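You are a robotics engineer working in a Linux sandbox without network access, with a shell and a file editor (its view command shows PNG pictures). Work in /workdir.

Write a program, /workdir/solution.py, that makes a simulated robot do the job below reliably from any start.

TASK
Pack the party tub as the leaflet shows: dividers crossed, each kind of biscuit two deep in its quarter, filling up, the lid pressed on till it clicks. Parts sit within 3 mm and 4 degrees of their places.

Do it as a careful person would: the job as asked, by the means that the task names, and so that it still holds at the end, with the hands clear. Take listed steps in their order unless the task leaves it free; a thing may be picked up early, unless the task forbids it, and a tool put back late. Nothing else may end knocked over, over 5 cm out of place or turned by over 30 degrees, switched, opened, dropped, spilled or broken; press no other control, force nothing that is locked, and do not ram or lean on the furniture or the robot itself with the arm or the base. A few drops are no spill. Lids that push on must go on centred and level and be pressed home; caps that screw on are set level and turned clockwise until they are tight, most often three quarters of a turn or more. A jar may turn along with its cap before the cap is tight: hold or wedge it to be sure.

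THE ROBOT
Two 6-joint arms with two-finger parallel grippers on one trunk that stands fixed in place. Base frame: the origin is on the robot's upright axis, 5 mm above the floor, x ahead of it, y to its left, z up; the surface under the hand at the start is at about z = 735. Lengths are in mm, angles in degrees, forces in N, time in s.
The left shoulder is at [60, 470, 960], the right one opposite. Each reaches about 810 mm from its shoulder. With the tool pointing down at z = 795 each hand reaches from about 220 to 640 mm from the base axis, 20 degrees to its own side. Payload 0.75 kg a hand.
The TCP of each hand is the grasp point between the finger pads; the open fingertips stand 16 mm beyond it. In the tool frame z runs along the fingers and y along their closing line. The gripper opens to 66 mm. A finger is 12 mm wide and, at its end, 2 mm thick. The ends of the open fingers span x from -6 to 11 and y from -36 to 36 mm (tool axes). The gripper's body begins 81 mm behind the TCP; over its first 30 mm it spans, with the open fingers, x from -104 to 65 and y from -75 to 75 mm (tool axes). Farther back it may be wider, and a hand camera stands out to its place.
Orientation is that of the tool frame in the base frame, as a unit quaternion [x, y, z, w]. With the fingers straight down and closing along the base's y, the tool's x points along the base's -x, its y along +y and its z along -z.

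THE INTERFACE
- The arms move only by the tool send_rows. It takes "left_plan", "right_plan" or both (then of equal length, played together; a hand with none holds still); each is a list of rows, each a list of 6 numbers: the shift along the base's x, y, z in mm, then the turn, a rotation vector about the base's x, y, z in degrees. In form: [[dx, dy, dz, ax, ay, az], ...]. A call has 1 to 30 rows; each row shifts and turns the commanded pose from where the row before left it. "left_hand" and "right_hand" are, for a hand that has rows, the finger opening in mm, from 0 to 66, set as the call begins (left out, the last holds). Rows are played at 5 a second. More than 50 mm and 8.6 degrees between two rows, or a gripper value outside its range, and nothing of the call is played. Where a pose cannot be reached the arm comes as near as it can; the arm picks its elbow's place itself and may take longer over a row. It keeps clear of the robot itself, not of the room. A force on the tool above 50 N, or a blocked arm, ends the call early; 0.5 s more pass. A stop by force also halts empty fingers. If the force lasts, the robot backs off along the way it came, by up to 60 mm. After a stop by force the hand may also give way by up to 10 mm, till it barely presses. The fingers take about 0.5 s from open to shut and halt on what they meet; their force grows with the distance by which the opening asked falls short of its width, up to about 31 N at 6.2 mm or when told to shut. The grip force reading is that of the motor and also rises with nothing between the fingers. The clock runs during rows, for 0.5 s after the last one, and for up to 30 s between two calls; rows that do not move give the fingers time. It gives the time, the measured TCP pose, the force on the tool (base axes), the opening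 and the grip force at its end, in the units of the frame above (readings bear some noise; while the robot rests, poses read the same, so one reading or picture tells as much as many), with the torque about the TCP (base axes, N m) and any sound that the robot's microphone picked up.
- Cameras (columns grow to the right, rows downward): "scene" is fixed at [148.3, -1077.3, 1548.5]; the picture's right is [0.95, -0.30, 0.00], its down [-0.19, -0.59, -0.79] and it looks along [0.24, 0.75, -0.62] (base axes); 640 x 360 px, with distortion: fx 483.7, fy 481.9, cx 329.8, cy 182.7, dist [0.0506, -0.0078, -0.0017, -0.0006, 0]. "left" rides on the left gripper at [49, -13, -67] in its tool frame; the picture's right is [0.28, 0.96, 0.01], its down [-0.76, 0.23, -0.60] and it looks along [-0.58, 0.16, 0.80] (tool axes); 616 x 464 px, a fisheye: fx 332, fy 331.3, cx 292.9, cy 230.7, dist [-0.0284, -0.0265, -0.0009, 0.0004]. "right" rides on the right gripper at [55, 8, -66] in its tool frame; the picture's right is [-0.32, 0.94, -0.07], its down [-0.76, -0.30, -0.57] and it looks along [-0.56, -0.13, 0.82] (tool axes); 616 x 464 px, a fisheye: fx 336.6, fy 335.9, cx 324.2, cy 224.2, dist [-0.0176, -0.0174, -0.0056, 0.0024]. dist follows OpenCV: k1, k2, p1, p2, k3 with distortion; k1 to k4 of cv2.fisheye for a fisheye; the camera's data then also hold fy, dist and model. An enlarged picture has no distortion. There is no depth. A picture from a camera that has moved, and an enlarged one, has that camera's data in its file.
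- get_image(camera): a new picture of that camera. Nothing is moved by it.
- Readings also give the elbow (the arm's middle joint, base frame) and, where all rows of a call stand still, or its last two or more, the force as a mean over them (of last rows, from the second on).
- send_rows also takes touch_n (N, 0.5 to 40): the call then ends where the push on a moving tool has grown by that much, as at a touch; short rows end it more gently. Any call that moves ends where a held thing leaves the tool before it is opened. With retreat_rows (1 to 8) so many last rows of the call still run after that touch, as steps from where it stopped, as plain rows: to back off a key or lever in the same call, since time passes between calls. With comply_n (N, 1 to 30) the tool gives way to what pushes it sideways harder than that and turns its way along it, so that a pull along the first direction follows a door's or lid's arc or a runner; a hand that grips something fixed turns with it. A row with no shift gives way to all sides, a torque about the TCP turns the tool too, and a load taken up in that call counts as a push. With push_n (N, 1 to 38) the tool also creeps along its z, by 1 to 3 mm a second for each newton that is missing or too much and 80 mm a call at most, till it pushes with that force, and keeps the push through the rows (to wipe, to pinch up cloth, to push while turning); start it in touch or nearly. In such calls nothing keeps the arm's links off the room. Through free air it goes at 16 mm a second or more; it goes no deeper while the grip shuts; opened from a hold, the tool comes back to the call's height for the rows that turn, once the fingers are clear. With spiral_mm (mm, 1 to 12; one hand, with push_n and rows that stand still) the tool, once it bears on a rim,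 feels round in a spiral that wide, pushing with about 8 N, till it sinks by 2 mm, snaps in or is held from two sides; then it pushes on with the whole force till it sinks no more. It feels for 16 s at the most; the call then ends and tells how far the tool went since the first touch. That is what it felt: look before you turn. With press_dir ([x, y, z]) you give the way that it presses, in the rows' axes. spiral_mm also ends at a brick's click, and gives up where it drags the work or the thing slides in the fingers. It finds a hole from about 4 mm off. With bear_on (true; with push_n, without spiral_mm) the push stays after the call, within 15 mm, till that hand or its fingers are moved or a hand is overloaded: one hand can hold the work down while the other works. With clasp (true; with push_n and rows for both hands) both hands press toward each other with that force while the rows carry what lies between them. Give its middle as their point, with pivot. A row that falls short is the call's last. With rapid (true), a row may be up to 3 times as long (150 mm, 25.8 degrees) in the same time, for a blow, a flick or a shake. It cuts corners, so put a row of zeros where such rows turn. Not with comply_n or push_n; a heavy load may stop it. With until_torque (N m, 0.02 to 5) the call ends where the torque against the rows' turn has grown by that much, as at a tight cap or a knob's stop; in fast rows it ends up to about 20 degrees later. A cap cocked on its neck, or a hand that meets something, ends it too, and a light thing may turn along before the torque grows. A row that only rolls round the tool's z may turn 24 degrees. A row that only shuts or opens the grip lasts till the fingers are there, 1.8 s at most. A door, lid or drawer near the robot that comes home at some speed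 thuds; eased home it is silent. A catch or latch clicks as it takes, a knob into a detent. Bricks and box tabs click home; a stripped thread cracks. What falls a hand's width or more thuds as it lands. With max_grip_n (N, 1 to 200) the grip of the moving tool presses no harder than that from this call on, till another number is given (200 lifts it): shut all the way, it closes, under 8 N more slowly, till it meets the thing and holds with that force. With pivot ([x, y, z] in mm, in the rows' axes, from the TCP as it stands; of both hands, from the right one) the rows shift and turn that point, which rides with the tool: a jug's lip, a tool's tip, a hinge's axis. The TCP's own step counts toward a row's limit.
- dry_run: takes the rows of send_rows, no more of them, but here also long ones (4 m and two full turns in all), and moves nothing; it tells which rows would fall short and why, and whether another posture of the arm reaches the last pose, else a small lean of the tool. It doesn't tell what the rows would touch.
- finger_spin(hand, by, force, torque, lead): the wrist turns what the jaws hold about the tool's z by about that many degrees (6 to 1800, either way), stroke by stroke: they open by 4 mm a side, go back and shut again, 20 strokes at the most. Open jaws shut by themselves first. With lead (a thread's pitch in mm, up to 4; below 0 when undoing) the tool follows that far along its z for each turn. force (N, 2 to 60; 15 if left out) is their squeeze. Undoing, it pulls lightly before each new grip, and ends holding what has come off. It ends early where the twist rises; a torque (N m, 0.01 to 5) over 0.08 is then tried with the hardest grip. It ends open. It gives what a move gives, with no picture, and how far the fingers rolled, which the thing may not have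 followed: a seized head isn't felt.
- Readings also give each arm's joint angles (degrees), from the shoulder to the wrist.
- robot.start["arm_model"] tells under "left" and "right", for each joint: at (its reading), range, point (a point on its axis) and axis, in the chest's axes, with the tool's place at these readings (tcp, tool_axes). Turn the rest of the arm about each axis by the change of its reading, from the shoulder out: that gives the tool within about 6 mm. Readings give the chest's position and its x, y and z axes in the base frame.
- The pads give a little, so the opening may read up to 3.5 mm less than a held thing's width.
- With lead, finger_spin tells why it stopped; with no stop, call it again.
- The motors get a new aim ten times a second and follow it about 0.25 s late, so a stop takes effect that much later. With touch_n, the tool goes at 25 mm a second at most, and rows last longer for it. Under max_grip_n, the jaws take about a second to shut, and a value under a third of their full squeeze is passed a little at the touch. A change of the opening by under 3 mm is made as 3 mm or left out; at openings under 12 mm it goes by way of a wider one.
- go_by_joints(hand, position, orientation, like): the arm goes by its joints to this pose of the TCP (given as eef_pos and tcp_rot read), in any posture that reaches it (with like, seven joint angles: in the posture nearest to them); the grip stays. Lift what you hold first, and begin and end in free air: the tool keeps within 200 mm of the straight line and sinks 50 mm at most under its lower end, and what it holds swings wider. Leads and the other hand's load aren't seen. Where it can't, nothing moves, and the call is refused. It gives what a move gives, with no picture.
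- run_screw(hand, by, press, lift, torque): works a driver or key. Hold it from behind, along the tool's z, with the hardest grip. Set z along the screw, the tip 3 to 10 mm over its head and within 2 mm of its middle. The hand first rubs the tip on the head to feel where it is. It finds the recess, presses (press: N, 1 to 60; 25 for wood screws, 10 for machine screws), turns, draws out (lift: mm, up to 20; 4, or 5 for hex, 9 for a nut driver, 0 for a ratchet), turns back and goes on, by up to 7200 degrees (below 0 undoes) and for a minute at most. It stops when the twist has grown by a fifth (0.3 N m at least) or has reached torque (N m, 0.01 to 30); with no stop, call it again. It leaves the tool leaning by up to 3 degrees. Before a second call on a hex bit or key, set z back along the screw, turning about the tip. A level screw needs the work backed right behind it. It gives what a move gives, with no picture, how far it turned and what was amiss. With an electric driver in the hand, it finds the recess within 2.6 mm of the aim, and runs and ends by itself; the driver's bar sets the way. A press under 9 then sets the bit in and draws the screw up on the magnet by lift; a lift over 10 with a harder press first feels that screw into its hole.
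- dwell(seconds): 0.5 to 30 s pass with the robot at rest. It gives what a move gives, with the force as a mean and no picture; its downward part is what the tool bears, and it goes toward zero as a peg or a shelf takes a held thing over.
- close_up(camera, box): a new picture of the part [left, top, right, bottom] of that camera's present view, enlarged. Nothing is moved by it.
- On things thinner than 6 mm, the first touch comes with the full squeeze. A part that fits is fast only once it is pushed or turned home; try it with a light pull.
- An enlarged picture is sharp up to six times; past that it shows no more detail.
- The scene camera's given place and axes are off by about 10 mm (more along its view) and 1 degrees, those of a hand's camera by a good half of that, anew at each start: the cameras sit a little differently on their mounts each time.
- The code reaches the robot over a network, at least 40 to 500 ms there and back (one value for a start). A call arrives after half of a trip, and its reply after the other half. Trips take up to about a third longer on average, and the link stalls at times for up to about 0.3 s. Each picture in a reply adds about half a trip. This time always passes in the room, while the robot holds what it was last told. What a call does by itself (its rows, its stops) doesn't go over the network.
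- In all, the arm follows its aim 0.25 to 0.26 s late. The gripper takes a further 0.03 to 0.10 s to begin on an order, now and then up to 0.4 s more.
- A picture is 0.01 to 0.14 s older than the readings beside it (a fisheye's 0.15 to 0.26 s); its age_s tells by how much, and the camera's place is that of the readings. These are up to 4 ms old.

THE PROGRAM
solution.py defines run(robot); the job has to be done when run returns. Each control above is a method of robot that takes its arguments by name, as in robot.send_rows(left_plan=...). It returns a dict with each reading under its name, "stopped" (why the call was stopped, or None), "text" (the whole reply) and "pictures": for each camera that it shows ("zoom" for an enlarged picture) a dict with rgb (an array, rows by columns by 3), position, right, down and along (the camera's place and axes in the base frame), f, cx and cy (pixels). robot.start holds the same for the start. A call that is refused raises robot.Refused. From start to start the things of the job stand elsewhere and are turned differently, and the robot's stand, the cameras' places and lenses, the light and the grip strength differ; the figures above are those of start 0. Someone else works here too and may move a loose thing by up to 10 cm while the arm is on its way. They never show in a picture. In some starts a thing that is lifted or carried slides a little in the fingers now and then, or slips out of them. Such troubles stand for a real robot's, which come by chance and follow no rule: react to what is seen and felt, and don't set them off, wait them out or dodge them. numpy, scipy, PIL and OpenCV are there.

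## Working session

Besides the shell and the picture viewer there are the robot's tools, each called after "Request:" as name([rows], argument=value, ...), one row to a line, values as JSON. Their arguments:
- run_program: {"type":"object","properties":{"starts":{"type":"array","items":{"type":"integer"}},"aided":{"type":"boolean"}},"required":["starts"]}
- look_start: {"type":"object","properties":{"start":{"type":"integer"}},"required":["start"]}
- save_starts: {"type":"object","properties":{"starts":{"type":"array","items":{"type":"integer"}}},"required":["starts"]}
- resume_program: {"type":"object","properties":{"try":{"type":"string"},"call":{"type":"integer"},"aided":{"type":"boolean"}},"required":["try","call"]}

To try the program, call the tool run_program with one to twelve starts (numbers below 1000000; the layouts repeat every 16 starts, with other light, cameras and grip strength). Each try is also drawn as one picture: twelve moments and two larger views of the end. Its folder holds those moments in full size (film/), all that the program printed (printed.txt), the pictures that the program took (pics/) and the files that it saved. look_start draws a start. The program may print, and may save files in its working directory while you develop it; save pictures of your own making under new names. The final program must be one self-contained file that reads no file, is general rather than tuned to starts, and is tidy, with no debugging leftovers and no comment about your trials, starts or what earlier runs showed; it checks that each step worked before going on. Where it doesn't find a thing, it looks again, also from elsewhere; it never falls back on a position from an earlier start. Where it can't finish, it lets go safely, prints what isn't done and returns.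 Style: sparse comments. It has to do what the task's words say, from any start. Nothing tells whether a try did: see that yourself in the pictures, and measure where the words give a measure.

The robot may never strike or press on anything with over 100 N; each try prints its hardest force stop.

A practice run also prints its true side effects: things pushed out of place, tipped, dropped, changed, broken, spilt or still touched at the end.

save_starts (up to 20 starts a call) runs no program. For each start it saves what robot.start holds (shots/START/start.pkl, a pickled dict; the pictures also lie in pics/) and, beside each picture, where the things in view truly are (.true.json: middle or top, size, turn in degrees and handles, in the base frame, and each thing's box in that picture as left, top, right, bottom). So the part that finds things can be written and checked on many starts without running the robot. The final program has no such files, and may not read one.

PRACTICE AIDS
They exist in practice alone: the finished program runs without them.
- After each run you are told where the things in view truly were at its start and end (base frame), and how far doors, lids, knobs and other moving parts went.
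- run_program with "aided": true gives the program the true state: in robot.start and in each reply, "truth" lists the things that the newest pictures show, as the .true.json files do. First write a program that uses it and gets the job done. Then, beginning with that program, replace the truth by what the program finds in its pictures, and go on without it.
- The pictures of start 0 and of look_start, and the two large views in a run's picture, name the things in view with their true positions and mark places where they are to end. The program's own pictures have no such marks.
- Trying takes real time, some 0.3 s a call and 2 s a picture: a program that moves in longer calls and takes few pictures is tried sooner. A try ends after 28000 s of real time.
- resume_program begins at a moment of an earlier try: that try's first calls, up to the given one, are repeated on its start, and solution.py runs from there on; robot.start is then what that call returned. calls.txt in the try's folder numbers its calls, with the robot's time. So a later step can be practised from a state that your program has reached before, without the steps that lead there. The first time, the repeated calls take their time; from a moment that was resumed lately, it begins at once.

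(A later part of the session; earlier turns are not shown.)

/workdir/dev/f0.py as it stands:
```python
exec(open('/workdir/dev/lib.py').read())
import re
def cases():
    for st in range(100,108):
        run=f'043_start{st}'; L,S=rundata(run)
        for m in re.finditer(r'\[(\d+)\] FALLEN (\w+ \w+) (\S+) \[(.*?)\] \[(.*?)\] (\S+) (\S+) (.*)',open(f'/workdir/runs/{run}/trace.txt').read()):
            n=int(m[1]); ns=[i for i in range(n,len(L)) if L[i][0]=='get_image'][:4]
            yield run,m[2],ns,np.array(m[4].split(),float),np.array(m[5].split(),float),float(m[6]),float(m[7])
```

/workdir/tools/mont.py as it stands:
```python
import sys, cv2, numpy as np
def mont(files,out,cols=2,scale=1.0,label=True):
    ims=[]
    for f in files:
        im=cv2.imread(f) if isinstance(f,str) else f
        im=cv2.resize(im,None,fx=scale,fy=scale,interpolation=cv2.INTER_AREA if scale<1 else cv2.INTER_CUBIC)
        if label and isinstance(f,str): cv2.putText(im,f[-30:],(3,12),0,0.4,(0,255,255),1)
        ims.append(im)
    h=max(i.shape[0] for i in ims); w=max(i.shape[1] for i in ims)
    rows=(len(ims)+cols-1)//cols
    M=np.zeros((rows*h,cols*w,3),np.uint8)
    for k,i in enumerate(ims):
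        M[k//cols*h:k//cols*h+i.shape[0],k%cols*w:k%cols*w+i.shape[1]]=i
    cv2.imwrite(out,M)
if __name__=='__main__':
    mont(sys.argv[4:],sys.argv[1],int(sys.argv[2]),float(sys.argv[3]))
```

```bash
cd /workdir && cat src/c_shapes.py src/d_world.py
```

```text
# ---------------------------------------------------------------- shapes
# Sizes are those of a tub 160 mm wide; the scale of the set at hand is estimated from the pictures.
# Each shape has its origin in the middle of its foot and gives the outline seen from an eye.

TUB_HALF, TUB_MOUTH_HALF, TUB_FOOT_HALF, TUB_HEIGHT, TUB_FLOOR = 80.0, 77.6, 75.1, 46.8, 3.3
DIVIDER_HALF, DIVIDER_HEIGHT = 76.15, 34.0
LID_HALF, LID_PANE_HALF, LID_RIM, LID_SEAT = 80.9, 68.85, 9.8, 39.6
KNOB_TOP = 31.9
KNOB = np.r_[ring(16.2, 10.5, 16), ring(11.8, KNOB_TOP, 16)]
BISCUIT_RADIUS, BISCUIT_HEIGHT, FILLING_RADIUS = 20.65, 12.0, 8.95
BOARD_TOP, TRAY_FLOOR = 8.0, 3.6
BISCUIT_MIDDLE = BISCUIT_HEIGHT / 2 * UP
# the lowest corners of the gripper's body and camera, in the tool's frame
HAND_CORNERS = np.array([[x, side * y, z] for side in (-1, 1) for x, y, z in (
    (-106, 35, -79), (-70, 35, -79), (-35, 77, -79), (35, 77, -79), (72, 32, -56), (24, 55, -31), (-24, 55, -31))])
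SIDES = [rot_z(90 * i) for i in range(4)]


def box(xs, ys, zs):
    """Points along the long (x) edges of a box."""
    return np.array(list(itertools.product(np.linspace(*xs, 5), ys, zs)), float)


def tub_shape(eye):
    pieces = []
    for R in SIDES:
        x, _, z = eye @ R
        band = abs(TUB_FOOT_HALF + (x - TUB_FOOT_HALF) * TUB_HEIGHT / z - TUB_HALF)
        if x < TUB_HALF or band > 5:
            down = [TUB_FOOT_HALF - TUB_HALF, 0, -TUB_HEIGHT]
            pieces.append(line([TUB_HALF, -70, TUB_HEIGHT], [TUB_HALF, 70, TUB_HEIGHT], unit(np.array(down)), 10) @ R.T)
            if band > 5:
                pieces.append(line([TUB_FOOT_HALF, -66, 1.7], [TUB_FOOT_HALF, 66, 1.7], -unit(np.array(down)), 8) @ R.T)
        if x > TUB_HALF + 3:
            pieces.append(line([TUB_MOUTH_HALF, -68, TUB_HEIGHT], [TUB_MOUTH_HALF, 68, TUB_HEIGHT], [1, 0, 0], 14) @ R.T)
    return [("tint", np.concatenate(pieces), 0.3)]


def divider_shape(eye, slot, channel):
    """slot is 1 for the divider slotted from above, -1 for the other, 0 for the long edges alone."""
    h, end, face = DIVIDER_HEIGHT, DIVIDER_HALF, np.copysign(1.5, eye[1])
    slant = abs(eye[1]) / np.hypot(eye[1], eye[2])
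    count, roughness = (7, 0.25) if eye[2] > 130 else (14, 0.15)
    edges, crease, ends, cut = [], [], [], []
    for s in (-1, 1):
        low = 0 if abs(eye[1]) > 1.5 else h
        edges.append(line([5 * s, -face, h], [(end - 4) * s, -face, h], [0, face, 0], count))
        edges.append(line([5 * s, face, low], [(end - 6) * s, face, low], [0, -face, 0], count))
        if channel != "pale" and slant > 0.11:
            crease.append(line([5 * s, face, h], [(end - 4) * s, face, h], [0, -face, 0], count))
        if eye[0] * s < end:
            ends += 2 * [line([end * s, -1, h], [end * s, 1, h], [-s, 0, 0], 1)]
        if slant > 0.12:
            ends.append(line([end * s, face, h / 2], [end * s, face, h - 3], [-s, 0, 0], 2 + 2 * (slant > 0.45)))
        if slant > 0.2:
            cut.append(line([1.7 * s, face, 17 + slot], [1.7 * s, face, 17 + 13 * slot], [s, 0, 0], 3))
        if slot > 0 and eye[0] * s > -0.1 * eye[2]:
            x, z = (3.4, h) if eye[0] * s > 0.42 * (eye[2] - h) else (1.7, h - 4)
            cut += 2 * [line([x * s, -1.2, z], [x * s, 1.2, z], [s, 0, 0], 1)]
        elif slot > 0:
            cut.append(line([1.7 * s, -face, 24], [1.7 * s, -face, 30], [s, 0, 0], 2))
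    marks = [("any", np.concatenate(pieces), rough) for pieces, rough in ((ends, 0.4), (cut, 0.12)) if pieces and slot]
    return [(name, np.concatenate(pieces), roughness) for name, pieces in ((channel, edges), ("any", crease)) if pieces] + marks


def flat_divider_shape(eye, slot):
    h, end, face = DIVIDER_HEIGHT, DIVIDER_HALF, np.copysign(1.5, eye[1])
    half = np.r_[line([5, face, 0], [end - 6, face, 0], UP, 7), line([5, face, h], [end - 6, face, h], -UP, 7),
                 line([end, face, 5], [end, face, h - 5], [-1, 0, 0], 5),
                 line([1.7, face, 17 + slot], [1.7, face, 17 + 13 * slot], [1, 0, 0], 3)]
    return [("shine", np.r_[half, half * [-1, 1, 1]], 0.2)]


def round_outline(points, eye):
    """Pieces along the silhouette of a convex body."""
    middle = points.mean(0)
    return np.concatenate([line(points[i], points[j], 0.1 * (middle - (points[i] + points[j]) / 2), 1)
                           for i, j in silhouette(points, eye)])


def lid_shape(eye):
    pieces = []
    for R in SIDES:
        x = (eye @ R)[0]
        if x < LID_HALF:
            pieces.append(line([LID_HALF, -72, 9.3], [LID_HALF, 72, 9.3], [-1, 0, 0], 10) @ R.T)
        pieces.append(line([LID_PANE_HALF, -64, 10.1], [LID_PANE_HALF, 64, 10.1], [1, 0, 0], 10) @ R.T)
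    return [("red", np.concatenate(pieces), 0.2), ("red", round_outline(KNOB, eye), 0.35)]


def biscuit_shape(eye, stretch, channel):
    body = np.r_[ring(BISCUIT_RADIUS, 1.6, 24), ring(BISCUIT_RADIUS, 9.8, 24)]
    outline = [(channel, round_outline(body @ stretch, eye), 0.7)]
    if unit(eye)[2] > 0.45:
        outline.append(("any", round_outline(ring(FILLING_RADIUS, 10.5, 16) @ stretch, eye), 0.35))
    return outline


def finger_corners(opening, side, length=40.0):
    """The tapered end of a finger, in the tool's frame."""
    return np.array([[x + dx * h, side * (opening / 2 + y + (dy + twist * front) * h), 16 - h]
                     for h in (0, length)
                     for front, (x, dx) in enumerate(((-1.47, -0.36), (8.38, 0.2)))
                     for y, dy, twist in ((-0.05, 0.101, 0.01), (1.95, 0.425, 0.016))])


def knuckle_corners(opening, side):
    return np.array([[x, side * (opening / 2 + y), z]
                     for half, inner, outer, z in ((16, 4, 18, -22), (20, 4, 32, -29), (24, 6, 34, -44))
                     for x in (-half, half) for y in (inner, outer)])


def finger_points(opening):
    """Points along the edges of both fingers and across their tips."""
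    tips, roots = np.moveaxis([finger_corners(opening, side, 54).reshape(2, 4, 3) for side in (-1, 1)], 1, 0)
    return np.r_[np.linspace(tips, roots, 37).reshape(-1, 3), np.linspace(tips[:, :2], tips[:, 2:], 5).reshape(-1, 3)]


def finger_shape(eye, opening):
    """Seen from the side, the two fingers merge into one wedge."""
    pieces, fingers, apart = [], [finger_corners(opening, side) for side in (-1, 1)], abs(eye[1]) < 40
    for corners in fingers if apart else [np.concatenate(fingers)]:
        for i, j in silhouette(corners, eye):
            a, b = corners[i], corners[j]
            if max(a[2], b[2]) > 0 and norm(b - a) > 4:
                pieces.append(line(a + unit(b - a), b - unit(b - a), 0.2 * (corners.mean(0) - (a + b) / 2),
                                   8 if norm(b - a) > 20 else 3))
    return [("dark", np.concatenate(pieces), 0.03 if apart else 0.5)]
# ---------------------------------------------------------------- kinematics

SHOULDERS = {"left": np.array([60.0, 470.0, 960.0]), "right": np.array([60.0, -470.0, 960.0])}
JOINT_SIGNS = {"left": np.array([-1, 1, 1, -1, 1, -1]), "right": np.ones(6)}
UPPER_ARM, FOREARM, HAND = np.array([59.55, 0.0, 300.0]), 300.0, 199.8


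def forward(side, q):
    R = rot_z(q[0]) @ rot_y(q[1])
    p = SHOULDERS[side] + R @ UPPER_ARM
    R = R @ rot_y(q[2])
    p = p + R[:, 2] * FOREARM
    R = R @ rot_z(q[3]) @ rot_y(q[4]) @ rot_z(q[5])
    return frame(R, p + R[:, 2] * HAND)


def wrist_of(side, T):
    return T[:3, 3] - HAND * T[:3, 2] - SHOULDERS[side]


def backward(side, T):
    """Joint angles, elbow up, for a tool pose."""
    wrist, upper = wrist_of(side, T), norm(UPPER_ARM)
    crank = np.arctan2(UPPER_ARM[0], UPPER_ARM[2])
    bend = np.arccos(np.clip((wrist @ wrist - upper ** 2 - FOREARM ** 2) / (2 * upper * FOREARM), -1, 1))
    lean = np.arctan2(norm(wrist[:2]), wrist[2]) - np.arctan2(FOREARM * np.sin(bend), upper + FOREARM * np.cos(bend))
    arm = np.degrees([np.arctan2(wrist[1], wrist[0]), lean - crank, bend + crank])
    M = (rot_z(arm[0]) @ rot_y(arm[1] + arm[2])).T @ T[:3, :3]
    hand = [np.arctan2(M[1, 2], M[0, 2]), np.arccos(np.clip(M[2, 2], -1, 1)), np.arctan2(M[2, 1], -M[2, 0])]
    return np.r_[arm, np.degrees(hand)]


def read_joints(reply, side):
    """The joint readings, refined by the finer reading of the tool's pose."""
    q = np.delete(np.array(reply[side + "_joint angles"], float), 2) * JOINT_SIGNS[side]
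    pose = forward(side, q)
    read = frame(Rotation.from_quat(reply[side + "_tcp_rot"]).as_matrix(), reply[side + "_eef_pos"])
    weight = np.repeat([0.5, 0.85], 3)
    jacobian = np.array([difference(forward(side, q + 0.01 * e), pose) * weight / 0.01 for e in np.eye(6)])
    return q + np.linalg.solve(jacobian @ jacobian.T + np.eye(6), jacobian @ (difference(read, pose) * weight))


# ---------------------------------------------------------------- where things are

def spread(across, up, tilt, turn):
    return np.array([across, across, up, tilt, tilt, turn], float)


ARM_WANDER = spread(1.1, 1.0, 0.3, 0.2)


class World:
    """A Kalman filter over the errors of the arms and cameras, the parts' scale and the things' poses."""

    def __init__(self, start):
        self.mean, self.cov, self.slots, self.links = np.zeros(0), np.zeros((0, 0)), {}, {}
        self.joints = {side: read_joints(start, side) for side in SHOULDERS}
        self.declare("scale", [0.05])
        self.link("table", None, frame(p=(0, 0, 738)), spread(0, 10, 0.1, 0))
        self.link("scene camera", None, given_pose(start["pictures"]["scene"]), spread(12, 12, 1, 1))
        for side in SHOULDERS:
            self.declare(side + " joints", [1.2, 1.5, 1.5, 2.5, 2.5, 2.5, 4, 4, 4])
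            self.declare(side, ARM_WANDER)
            mount = inverse(forward(side, self.joints[side])) @ given_pose(start["pictures"][side])
            self.link(side + " camera", side, mount, spread(6, 6, 0.45, 0.45))

    def __getitem__(self, name):
        return self.mean[self.slots[name]]

    def declare(self, name, deviations):
        """Starts a block of the state afresh, at zero."""
        if name not in self.slots:
            self.slots[name] = np.arange(len(deviations)) + len(self.mean)
            self.mean = np.pad(self.mean, (0, len(deviations)))
            self.cov = np.pad(self.cov, (0, len(deviations)))
        self.fade(name, 0.0, deviations)

    def fade(self, name, keep, deviations):
        slot = self.slots[name]
        self.mean[slot] *= keep
        self.cov[slot] *= keep
        self.cov[:, slot] *= keep
        self.cov[slot, slot] += np.square(deviations)

    def link(self, name, parent, anchor, deviations):
        self.links[name] = parent, anchor
        self.declare(name, deviations)

    def moved(self, side, joints):
        keep = np.exp(-norm(joints - self.joints[side]) / 60)
        self.fade(side, keep, ARM_WANDER * np.sqrt(1 - keep ** 2))
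        self.joints[side] = joints

    @property
    def scale(self):
        return 1 + self["scale"][0]

    def pose(self, name, seen_from=None):
        if seen_from is not None:
            return inverse(self.pose(seen_from)) @ self.pose(name)
        if name is None:
            return np.eye(4)
        if name in SHOULDERS:
            error = self[name + " joints"]
            return nudged(shifted(forward(name, self.joints[name] + error[:6]), error[6:]), self[name])
        parent, anchor = self.links[name]
        return self.pose(parent) @ nudged(anchor, self[name])

    def joints_for(self, side, T):
        """The readings at which the tool truly has this pose."""
        error = self[side + " joints"]
        return backward(side, shifted(nudged(T, -self[side]), -error[6:])) - error[:6]

    def chain(self, name):
        if name in SHOULDERS:
            return [name, name + " joints"]
        return [] if name is None else [name] + self.chain(self.links[name][0])

    def expect(self, name, seen_from):
        """A relative pose, shrunk to the shapes' size, and its derivative by the state."""
        def relative():
            T = self.pose(name, seen_from)
            return T if name in SHOULDERS else frame(T[:3, :3], T[:3, 3] / self.scale)

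        pose, jacobian = relative(), np.zeros((6, len(self.mean)))
        for block in {"scale"} | (set(self.chain(name)) ^ set(self.chain(seen_from))):
            for i in self.slots[block]:
                self.mean[i] += 1e-4
                jacobian[:, i] = difference(relative(), pose) / 1e-4
                self.mean[i] -= 1e-4
        return pose, jacobian

    def doubt(self, name, seen_from):
        """Standard deviations of a relative pose."""
        _, jacobian = self.expect(name, seen_from)
        return np.sqrt(np.diag(jacobian @ self.cov @ jacobian.T))

    def fit(self, view, name, shape, start=None, reach=None):
        expected, jacobian = self.expect(name, view.camera)
        cov = jacobian @ self.cov @ jacobian.T + np.diag(np.square(spread(0.1, 0.1, 0.03, 0.03)))
        if reach is None:
            reach = np.clip(2.5 * np.sqrt(cov[0, 0] + cov[1, 1]), 2.0, 12.0)
        return Fit(view, shape, expected if start is None else start, expected, cov, reach)

    def accept(self, view, name, fit):
        expected, jacobian = self.expect(name, view.camera)
        cross = self.cov @ jacobian.T
        gain = cross @ np.linalg.inv(np.eye(6) + fit.information @ jacobian @ cross)
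        self.mean -= gain @ (fit.information @ difference(expected, fit.pose) + fit.pull)
        self.cov -= gain @ fit.information @ cross.T
        self.cov = (self.cov + self.cov.T) / 2
```

```bash
cd /workdir && cat dev/trace.py dev/revive.py tools/resume.py tools/build.sh; cat dev/f1.py; ls dev; ls runs | tail -20
```

```text
# ======== development tracing (never part of the final file)
import pickle, os, time, traceback, zlib
MARK=[0]
np.set_printoptions(precision=1, suppress=True, linewidth=200, floatmode='fixed')
LOG=[]; TXT=open('trace.txt','w'); CALLS=[0]; TRUTH={}
def say(*a): print(f'[{CALLS[0]}]',*a,file=TXT,flush=True)
SNAPS={}; JOB=[]
def snapshot(j):
    w=dict(j.world.__dict__); w['cov']=w['cov'].copy()
    th={n:('TUB' if t is TUB else 'LID' if t is LID else 'FALLEN_LID' if t is FALLEN_LID else dict(t.shape.keywords)) for n,t in j.eyes.things.items()}
    job={a:b for a,b in j.__dict__.items() if a not in('world','arms','left','right','eyes','last_used','spots')}
    return zlib.compress(pickle.dumps(dict(world=w,arms={k:{a:b for a,b in arm.__dict__.items() if a not in('robot','world','reply')} for k,arm in j.arms.items()},job=job,last=j.last_used.side,loose=j.eyes.loose,things=th)),1)
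class Spy:
    def __init__(s,r):
        s._r=r; s.start=r.start; s.Refused=r.Refused; LOG.append(('start',{},r.start)); TRUTH['now']=TRUTH['start']=r.start.get('truth')
    def __getattr__(s,n):
        def f(**k):
            if CALLS[0]>1100: raise SystemError('too many calls')
            if JOB and (n!='send_rows' or LOG[-1][0]!='send_rows' or MARK[0]): SNAPS[CALLS[0]]=snapshot(JOB[0]); MARK[0]=0
            r=getattr(s._r,n)(**k); CALLS[0]+=1
            q=dict(r)
            if q.get('pictures'): q['pictures']={c:{a:(cv2.imencode('.png',b)[1] if a=='rgb' else b) for a,b in p.items()} for c,p in r['pictures'].items()}
            LOG.append((n,k,q))
            if r.get('truth'): TRUTH['now']=r['truth']
            if r.get('stopped'): say('STOPPED',r['stopped'])
            for a in r:
                if 'sound' in a or 'hear' in a: say('SOUND',a,r[a])
            return r
        return f
VIEWS=[]
_v0=View.__init__
def _v(s,p,c):
    _v0(s,p,c); s.call=CALLS[0]; s.im=np.ascontiguousarray(np.clip(s.rgb[...,::-1]*200,0,255).astype(np.uint8)); VIEWS.append((s.call,c,s.im)); cv2.putText(s.im,f'{s.call}',(5,s.im.shape[0]-8),0,.8,(0,255,255),2)
View.__init__=_v
def _dots(im,uv,col,r=1):
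    for u in np.reshape(uv,(-1,2)):
        if abs(u).max()<3000: cv2.circle(im,tuple(int(round(a*8)) for a in u),int(r*8),col,-1,cv2.LINE_AA,3)
_f0=World.fit
QUIET=[0]
def _show(view,name,f):
    say(f'   fit {view.camera[:5]} {name} n{f.count}/{f.seen.sum()} share {f.share:.2f} surprise {f.surprise:.1f}')
    if name!='trial': uv=view.project(apply(f.pose,f.points)); _dots(view.im,uv[f.seen],(0,0,255)); _dots(view.im,uv[f.matched],(255,0,255))
def _f(s,view,name,shape,start=None,reach=None):
    f=_f0(s,view,name,shape,start,reach)
    if not QUIET[0]: _show(view,name,f)
    return f
World.fit=_f
_a0=World.accept
def _a(s,view,name,f):
    if QUIET[0]==2: return _a0(s,view,name,f)
    h=view.camera.split()[0]; h=h if h in SHOULDERS else 'right'
    b=s.pose(name,h); _a0(s,view,name,f); uv=view.project(apply(f.pose,f.points)); _dots(view.im,uv[f.seen],(0,0,255)); _dots(view.im,uv[f.matched],(0,255,0))
    say(f'      accept {name}: change in {h} frame',difference(s.pose(name,h),b),f'k {s.scale:.3f}')
World.accept=_a
_g0=Arm.go
def _g(s,*p,**k):
    n=CALLS[0]; _g0(s,*p,**k)
    if k.get('within'): say(f'   go {s.side} calls {CALLS[0]-n} err',difference(s.pose,p[-1]),'F',s.reply.get(s.side+'_mean force'))
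Arm.go=_g
_p0=Arm.grip
def _p(s,*a,**k):
    _p0(s,*a,**k); say(f'   grip {a[0]:.1f}',*a[1:],'->',s.opening,s.reply[s.side+'_grip_force'])
Arm.grip=_p
def _wrap(cls,n,show=False):
    f=getattr(cls,n)
    def g(s,*a,**k):
        MARK[0]=1
        if not show: say('==',n,*[getattr(x,'side',x) for x in a if isinstance(x,(str,int,Arm))])
        r=f(s,*a,**k)
        if show: say('  ',n,'->',r)
        return r
    setattr(cls,n,g)
for _n in dir(Job):
    if _n.split('_')[0] in('survey','read','locate','find','take','fit','pass','pack','set','press','recover','hover','pick','check','nudge','draw','turn','stand','inspect','free','look','round','deliver','fetch','sort','drag','put','note','close'): _wrap(Job,_n)
for _n in('read_leaflet','identify_divider','notice_biscuits'): _wrap(Eyes,_n,True)
def _wf(n):
    f=globals()[n]
    def g(*a,**k):
        r=f(*a,**k); say('  ',n,'->',str(r).replace('np.float64','').replace('np.int64','').replace('np.float32','')); return r
    globals()[n]=g
_wf('slot_scores'); _wf('drawn_order')
def tell():
    T=TRUTH['now']
    tub=[t for t in T or [] if t['name']=='party tub']
    if not tub: return ''
    tub=tub[0]; k=tub['size'][0]/160; yaw=wrap(tub['yaw'],90); out=[]
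    for t in T:
        p=(np.array(t['centre'])-tub['centre'])@rot_z(yaw); z=t['foot_top_z'][0]-tub['foot_top_z'][0]
        if abs(p[:2]).max()<90 and t['name'].endswith(' biscuit'): out.append(f"{t['name'][:2]} z{z:.0f} {p[:2]-np.sign(p[:2])*39.4*k} t{t['tilt']}")
    return '; '.join(out)
_l0=Job.look_into_tub
def _l(s,*a,**k):
    r=_l0(s,*a,**k); say('   TUB est','; '.join(f"{st[-1][:2]} {s.world.pose(st[-1],'tub')[:2,3]-q*s.world.scale}{'' if st[-1] in r else '?'}" for st,q in zip(s.stacks,QUARTERS) if st),'| true',tell()); return r
Job.look_into_tub=_l
PLACED=[]
_k0=Job.stack
def _k(s,name,quarter):
    arm=s.holder()
    if arm:
        w=s.world; e=apply(w.pose(name,'tub'),BISCUIT_MIDDLE*w.scale)-BISCUIT_MIDDLE*w.scale-apply(inverse(w.pose('tub')),s.biscuit_seat(quarter))
        say('   PLACE',name[:2],arm.side[0],'L',len(s.stacks[quarter]),e,f'tilt {tilt_of(w.pose(name)):.0f} pitch {180-tilt_of(arm.pose):.0f} room {s.room(arm.pose,arm.opening+4.5):.1f} toolx',w.pose(arm.side,'tub')[:2,0])
    _k0(s,name,quarter)
Job.stack=_k
_c0=Job.note_hold
def _c(s,arm,name,*a,**k):
    say('   close_on',name,'tips in thing',apply(inverse(s.world.pose(name)),arm.tips),f'pitch {180-tilt_of(arm.pose):.0f} depth {41.3*s.world.scale-arm.opening:.1f} F',arm.reply[arm.side+'_grip_force']); _c0(s,arm,name,*a,**k)
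Job.note_hold=_c
_e0=Job.lid_is_square
def _e(s):
    ok=_e0(s); T={t['name']:t for t in TRUTH['now'] or []}; r=difference(s.world.pose("lid"), s.lid_seat(s.flip))
    say('   LID est',ok,r,'| true',*([np.subtract(T['tub lid']['centre'],T['party tub']['centre'])-[0,0,32.1*s.world.scale],wrap(T['tub lid']['yaw']-T['party tub']['yaw'],90),T['tub lid']['tilt']] if 'tub lid' in T and 'party tub' in T else [])); return ok
Job.lid_is_square=_e
_s0=Eyes.fit_strays
def _s(s,shots,kind,point):
    P=_s0(s,shots,kind,point); T=TRUTH['now'] or []; tub=[t for t in T if t['name']=='party tub']; B=inverse(s.world.pose('tub')); k=s.world.scale
    tr=(lambda c:(np.array(c)-[*tub[0]['centre'][:2],tub[0]['foot_top_z'][0]])@rot_z(wrap(tub[0]['yaw'],90))) if tub else lambda c:apply(B,c)
    say('   STRAY',kind[:4],'at',apply(B,point),*[f'{apply(p,BISCUIT_MIDDLE*k)} t{tilt_of(p):.0f}' for p in P],'| true',*[f"{tr(t['centre'])} t{t['tilt']}" for t in T if t['name'].startswith(kind[:4])])
    for p in P:
        for v,C in shots:
            for Q,c in((ring(20.65,0,24),(255,0,0)),(np.r_[ring(20.65,12,24),ring(9,12,10)],(255,255,0))): _dots(v.im,v.project(apply(C@p,Q*k)),c)
    return P
Eyes.fit_strays=_s
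_h0=Eyes.track_held
def _h(s,view,arm):
    QUIET[0]=1; r=_h0(s,view,arm); QUIET[0]=0; say('   held',arm.held,r,'slide',s.world[arm.side+' grip']); return r
Eyes.track_held=_h
_ts0=Eyes.track_from_side
def _ts(s,c,arm):
    QUIET[0]=1; _ts0(s,c,arm); QUIET[0]=0; say('   side',arm.held,'slide',s.world[arm.side+' grip'][[0,2,4]])
Eyes.track_from_side=_ts
_w00=Job.watch
def _w01(s,arm):
    r=_w00(s,arm); T=TRUTH['now'] or []; tub=[t for t in T if t['name']=='party tub']; ds=[t for t in T if t['name']=='tub divider']
    if arm.held in SLOTS:
        E=s.world.pose(arm.held,'tub'); o=[]
        if tub and ds:
            tub=tub[0]; yaw=wrap(tub['yaw'],90); d=min(ds,key=lambda t:norm(t['centre']-s.place(arm.held,17*UP))+50*((t['tilt']>90)!=(SLOTS[arm.held]<0)))
            o=[(np.array(d['centre'])-[*tub['centre'][:2],tub['foot_top_z'][0]])@rot_z(yaw),wrap(d['yaw']-yaw,90),d['tilt']]
        say('   DIV',r,'ends',apply(inverse(s.divider_seat(arm.held,0)),s.place(arm.held,[[-76,0,0],[76,0,0]]))[:,1],apply(E,17*s.world.scale*UP),'%.1f %.1f'%(wrap(yaw_of(E),90),tilt_of(E)),'| true',*o)
    return r
Job.watch=_w01
_t0=Eyes.track_tub
def _t(s,*a):
    QUIET[0]=1; r=_t0(s,*a); QUIET[0]=0; return r
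Eyes.track_tub=_t
_b0=Eyes.believe
def _b(s,view,name,f,*a):
    if QUIET[0]: _show(view,name,f)
    return _b0(s,view,name,f,*a)
Eyes.believe=_b
_j0=Job.__init__
def _j(s,r): _j0(s,r); JOB[:]=[s]
Job.__init__=_j
_print=print
def print(*a,**k):
    if 'file' not in k: say('!!',*a); a=(f'[{CALLS[0]}]',)+tuple(str(x).replace('; the commanded pose is now the measured one','').replace('pack quarter ','q')[:130] for x in a)
    _print(*a,**k)
_run=run
def run(robot):
    try: _run(Spy(robot))
    except Exception: traceback.print_exc(); say(traceback.format_exc())
    pickle.dump(dict(SNAPS,spots=JOB[0].spots if JOB else []),open('snaps.pkl','wb'))
    pickle.dump(LOG,open('log.pkl','wb'))
    pickle.dump([(n,c,cv2.imencode('.jpg',im,[1,92])[1]) for n,c,im in VIEWS],open('views.pkl','wb'))
def load_state(j,S,spots):
    import pickle,zlib
    S=pickle.loads(zlib.decompress(S)); j.world.__dict__.update(S['world']); j.__dict__.update(S['job']); j.spots=spots; j.last_used=j.arms[S['last']]
    for k,a in S['arms'].items(): j.arms[k].__dict__.update(a)
    e=j.eyes; e.loose=set(S['loose']); e.serial=itertools.count(50)
    for n,t in S['things'].items(): e.things[n]=globals()[t] if isinstance(t,str) else divider(t['slot'],t['channel']) if 'slot' in t else biscuit(n.split()[0],t['channel'],squash=np.diag([GIRTHS.get(n.split()[0],1)]*2+[1])-t['stretch'] if 'stretch' in t else 0)
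    return j
import sys,base64,pickle,zlib
run,call=sys.argv[1],int(sys.argv[2]); S=pickle.load(open(f'/workdir/runs/{run}/snaps.pkl','rb'))
open('/workdir/dev/state.py','w').write(open('/workdir/dev/revive.py').read()+f'''
import pickle,base64,zlib
STATE={base64.b64encode(zlib.compress(pickle.dumps((S[call],S['spots']))))!r}
def restore(robot):
    robot.start=dict(robot.dwell(seconds=0.5),pictures={{c:robot.get_image(camera=c)['pictures'][c] for c in('scene','left','right')}})
    return load_state(Job(robot),*pickle.loads(zlib.decompress(base64.b64decode(STATE))))
''')
S=pickle.loads(zlib.decompress(S[call])); print(S['job']['stacks'],S['loose'],[a['held'] for a in S['arms'].values()])
#!/bin/bash
# build.sh [extra files...]  -> solution.py
cd /workdir; python3 - "$@" <<'P'
import sys,glob
open('solution.py','w').write('\n\n'.join(open(f).read() for f in sorted(glob.glob('src/*.py'))+sys.argv[1:]))
P
python3 -m py_compile solution.py && wc -l solution.py
exec(open('/workdir/dev/f0.py').read())
import time
np.set_printoptions(precision=0)
ims=[]
for i,(run,name,ns,where,c,yaw,tilt) in enumerate(cases()):
    if i%2!=int(sys.argv[1]): continue
    out=[]
    for n in ns:
        j=job_at(run,n-1); w=j.world; e=j.eyes; v=e.look('right'); e.stand(name,divider(SLOTS[name],'pale'),frame(p=where))
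        F=[]; f0=w.fit; w.fit=lambda *a,**k:(F.append(f0(*a,**k)),F[-1])[1]
        t=time.time(); ok=e.spot_divider(v,name); t=time.time()-t
        f=max(F,key=lambda f:f.support/(f.seen.sum()+10)); P=e.placed(v,f); mid=apply(P,17*w.scale*UP)
        d=min([d for d in j.eyes.robot.truth if d['name']=='tub divider'],key=lambda d:norm(mid-d['centre']))
        out.append(f"{'ok' if ok else 'NO'} {f.count}/{f.seen.sum()} {str(mid-d['centre']).replace('.','').replace('  ',' ')} t{tilt_of(P):.0f}/{d['tilt'] if SLOTS[name]>0 else 180-d['tilt']}{' OTHER'*int(norm(c-d['centre'])>25)}")
        u=v.project(apply(inverse(w.pose(v.camera)),c)); im=cv2.getRectSubPix(drawfit(show(v),v,f),(330,280),(float(u[0]),max(float(u[1]),140))); cv2.putText(im,f'{run[-3:]} {n}',(4,270),0,.6,(255,0,0),2); cv2.imwrite(f'/tmp/f_{run[-3:]}_{n}.png',im)
    print(run[-3:],ns[0],' | '.join(out))
print(t)
a1.py
a2.py
a3.py
a4.py
b1.py
b2.py
b3.py
base.py
cal1.py
cal2.py
d1.py
divtruth.py
dump_held.py
dump_lines.py
e1.py
e2.py
e3.py
e4.py
e5.py
f0.py
f1.py
g1.py
g2.py
g3.py
h1.py
h2.py
h3.py
h4.py
h5.py
kindstat.py
l1.py
l2.py
l3.py
l4.py
l5.py
lib.py
m1.py
m2.py
mksnaps.py
n1.py
n2.py
n3.py
p7.py
r1.py
r2.py
replay.py
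revive.py
rim.py
s1.py
s2.py
s3.py
s4.py
s5.py
s6.py
state.py
steps.py
t1.py
t2.py
t3.py
t4.py
t5.py
t6.py
t7.py
t8.py
trace.py
u1.py
u2.py
v1.py
v2.py
vis0.py
x.py
040_start72
040_start79
040_start98
041_start85
041_start88
041_start89
041_start90
041_start91
041_start92
041_start93
041_start94
042_start71
043_start100
043_start101
043_start102
043_start103
043_start104
043_start105
043_start106
043_start107
```

```bash
cd /workdir && cat dev/x.py dev/f0.py dev/lib.py; (python3 dev/f1.py 0 > /tmp/f1_0.txt &  python3 dev/f1.py 1 > /tmp/f1_1.txt; wait; cat /tmp/f1_0.txt /tmp/f1_1.txt)
```

```text
def run(robot):
    job=Job(robot); job.survey(); arm=job.right; w=job.world
    rng=np.random.default_rng(int(abs(robot.start['left_eef_pos'][0])*1000))
    for name in SLOTS:
        try: job.take_divider(name)
        except Failed as p: print(p); break
        A=job.raised(arm.pose); B=job.raised(job.divider_seat(name,job.flip,60)@inverse(w.pose(name,'right'))); t=rng.uniform(0,1)
        arm.go(nudged(A,difference(B,A)*t)); where=job.on_table(*job.place(name)[:2],15)
        arm.held=None; arm.glide(B,opening=12)
        job.aim(arm,where,300,0,-10); job.eyes.look('right')
        D=[d for d in TRUTH['now'] if d['name']=='tub divider']
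        if not D: continue
        d=min(D,key=lambda d:norm(np.array(d['centre'])-where)); c=np.array(d['centre']); say('FALLEN',name,f'{t:.2f}',where,c,d['yaw'],d['tilt'],d['foot_top_z'])
        job.aim(arm,c,230,0,-10); job.eyes.look('right')
        for s in ring(0.5,-1,2)[:, [1,0,2]]:
            job.peek(arm,c,unit(s)); job.eyes.look('right')
exec(open('/workdir/dev/lib.py').read())
import re
def cases():
    for st in range(100,108):
        run=f'043_start{st}'; L,S=rundata(run)
        for m in re.finditer(r'\[(\d+)\] FALLEN (\w+ \w+) (\S+) \[(.*?)\] \[(.*?)\] (\S+) (\S+) (.*)',open(f'/workdir/runs/{run}/trace.txt').read()):
            n=int(m[1]); ns=[i for i in range(n,len(L)) if L[i][0]=='get_image'][:4]
            yield run,m[2],ns,np.array(m[4].split(),float),np.array(m[5].split(),float),float(m[6]),float(m[7])
import sys,os,glob,json,pickle
sys.path.insert(0,'/workdir/tools'); sys.path.insert(0,'/workdir/dev')
from mont import mont
for _f in sorted(glob.glob('/workdir/src/*.py')): exec(compile(open(_f).read(),_f,'exec'))
np.set_printoptions(precision=2,suppress=True,linewidth=200,floatmode='fixed',sign=' ')
def picfiles(run): return sorted(glob.glob(f'{run}/pics/*.png'),key=lambda f:(int(f.split('/')[-1].split('_')[0]),f))
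def loadf(f): p=json.load(open(f[:-3]+'json')); p['rgb']=cv2.imread(f)[...,::-1]; return p
def load(run,n): return loadf(picfiles(run)[3+n])
def pics(run):
    L=[e for e in pickle.load(open(run+'/log.pkl','rb')) if e[0]=='pic']
    return [dict(i=i,cam=e[2],tag=e[3],r=e[5]) for i,e in enumerate(L)]
RUNS=sorted(glob.glob('/workdir/runs/009_*'))
def show(v): return np.ascontiguousarray(np.clip(v.rgb[...,::-1]*200,0,255).astype(np.uint8))
def dots(im,uv,col,r=1):
    for u in np.reshape(uv,(-1,2)):
        if abs(u).max()<3000: cv2.circle(im,tuple(int(round(a*8)) for a in u),int(r*8),col,-1,cv2.LINE_AA,3)
    return im
def drawfit(im,v,f):
    uv=v.project(apply(f.pose,f.points)); dots(im,uv[f.matched],(0,255,0)); dots(im,uv[f.seen&~f.matched],(0,0,255)); dots(im,uv[~f.seen],(255,0,0)); return im
def logpic(L,n,cam=None):
    P=L[n][2]['pictures']; p=dict(P[cam] if cam else list(P.values())[0])
    if p['rgb'].ndim<3: p['rgb']=cv2.imdecode(p['rgb'],1)
    return p
def getlog(run): return pickle.load(open(f'/workdir/runs/{run}/log.pkl','rb'))
class FakeArm:
    def __init__(s,side,o,h=None): s.side,s.opening,s.held=side,o,h
def revive(d):
    import copy
    w=World.__new__(World); w.__dict__.update(copy.deepcopy(d['world']))
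    e=Eyes.__new__(Eyes); e.world=w; e.arms={k:FakeArm(k,o,d['held'] if k==d['side'] else None) for k,o in d['opening'].items()}; e.things={'tub':TUB}; e.loose={}; e.as_laid_out=False; e.serial=itertools.count(100)
    p=dict(list(d['pic'].values())[0]); p['rgb']=cv2.imdecode(p['rgb'],1)
    return w,e,e.mask(View(p,d['side']))
def looks(pat='*'):
    for f in sorted(glob.glob(f'/workdir/data/looks_{pat}.pkl')):
        yield from pickle.load(open(f,'rb'))
exec(open('/workdir/dev/revive.py').read())
_C={}
def rundata(run):
    if run not in _C: _C.clear(); _C[run]=getlog(run),pickle.load(open(f'/workdir/runs/{run}/snaps.pkl','rb'))
    return _C[run]
class Out(BaseException): pass
class Replay:
    class Refused(Exception): pass
    def __init__(s,L,n):
        s.L,s.n=L,n; first=[e[2] for e in L if e[0]=='get_image' or e[0]=='start']
        P={}
        for r in first[::-1]: P.update(r.get('pictures') or {})
        s.start=dict([e[2] for e in L[:n+1] if 'left_opening' in e[2]][-1],pictures={c:s.dec(p) for c,p in P.items()})
    def dec(s,p): return dict(p,rgb=p['rgb'] if p['rgb'].ndim==3 else cv2.imdecode(p['rgb'],1))
    def __getattr__(s,name):
        def f(**k):
            s.n+=1
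            if s.n>=len(s.L) or s.L[s.n][0]!=name: raise Out(f'diverged at {s.n}')
            r=dict(s.L[s.n][2]); r['pictures']={c:s.dec(p) for c,p in (r.get('pictures') or {}).items()}; s.truth=r.get('truth'); return r
        return f
def job_at(run,n):
    """the job as it was after call n, running today's source, on a robot that replays the log"""
    L,S=rundata(run); return load_state(Job(Replay(L,n)),S[n],S['spots'])
100 35 ok 44/44 [-3 -6 -4] t81/87 | ok 44/44 [-4 -6 -5] t80/87 | ok 38/38 [-4 -5 -4] t88/87 | ok 41/41 [-4 -5 -4] t85/87
101 35 ok 47/50 [ 0 0 -5] t0/0 | ok 35/36 [ -8 -23 -17] t6/0 | ok 50/52 [-0 -0 -1] t1/0 | NO 34/34 [ -3 -26 -15] t17/0
102 37 ok 52/54 [ 6 -0 -4] t0/1 | ok 52/54 [ 6 1 -2] t1/1 | NO 34/34 [ 7 15 -13] t17/1 | ok 56/60 [ 6 1 -1] t0/1
103 38 ok 44/44 [-1 -3 -4] t91/93 | ok 44/44 [-1 -3 -4] t90/93 | ok 41/42 [-2 -3 -3] t93/93 | ok 44/44 [-2 -2 -3] t92/93
104 36 ok 34/36 [-6 -0 -7] t1/0 | ok 33/36 [ -3  2 -17] t2/0 | ok 49/49 [-6 2 -6] t0/0 | ok 45/49 [-7 1 -5] t1/0
105 37 ok 44/44 [-2 -3 -0] t93/90 | ok 44/44 [-2 -3 -0] t89/90 | ok 29/35 [-1 -1 -2] t90/90 | ok 34/35 [-2 5 14] t76/90
106 38 ok 51/54 [ -2 -5 -11] t1/0 | ok 48/50 [ -2 -5 -12] t1/0 | ok 57/60 [ -3 -2 -11] t1/0 | ok 58/60 [-3 -5 -9] t0/0
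107 35 ok 44/44 [-5 -4 -4] t96/101 | ok 44/44 [-5 -5 -4] t97/101 | ok 42/44 [-5 -4 -3] t99/101 | ok 41/44 [-6 -3 -3] t97/101
2.175351142883301
100 59 ok 42/44 [-3 -7 -4] t97/93 OTHER | ok 42/44 [-3 -6 -4] t95/93 OTHER | ok 44/44 [-3 -5 -4] t93/93 | ok 42/44 [-3 -5 -4] t94/93
101 61 ok 41/44 [-1 -1 -2] t87/89 | ok 38/44 [-0 -1 -2] t87/89 | ok 44/44 [-0 -0 -0] t89/89 | ok 40/44 [-1 1 -0] t89/89
102 62 ok 51/56 [ 6 -0 -1] t1/180 OTHER | ok 29/29 [ 2 2 7] t1/0 | ok 52/56 [ 6 1 -1] t0/0 | ok 43/56 [ 21  3  7] t2/0
103 65 ok 44/44 [ 0 -2 -3] t102/102 OTHER | ok 44/44 [-0 -2 -3] t101/102 OTHER | ok 39/44 [-1 -3 -3] t99/102 OTHER | ok 44/44 [-1 -1 -2] t102/102 OTHER
104 59 ok 43/44 [-6 -1 -4] t82/81 | ok 44/44 [-6 0 -3] t92/90 OTHER | ok 41/44 [-5 0 -3] t81/81 | ok 44/44 [-6 -0 -3] t81/81
105 65 ok 44/44 [-5 -2 0] t83/90 | ok 36/36 [-6 -2 1] t89/90 | ok 41/43 [-5 -2 -1] t91/90 | ok 39/39 [-5 -2 -0] t89/90
106 62 ok 44/44 [-2 -4 -9] t84/90 | ok 38/38 [-2 -4 -7] t89/90 | ok 44/44 [-2 -3 -8] t91/90 | ok 44/44 [-3 -4 -8] t88/90
107 58 ok 32/32 [ 2 -6 -4] t0/0 | ok 32/32 [-6 -3 -1] t0/0 | ok 54/56 [-3 -3 -4] t1/0 | ok 52/56 [-4 -4 -3] t1/0
2.0474629402160645
```

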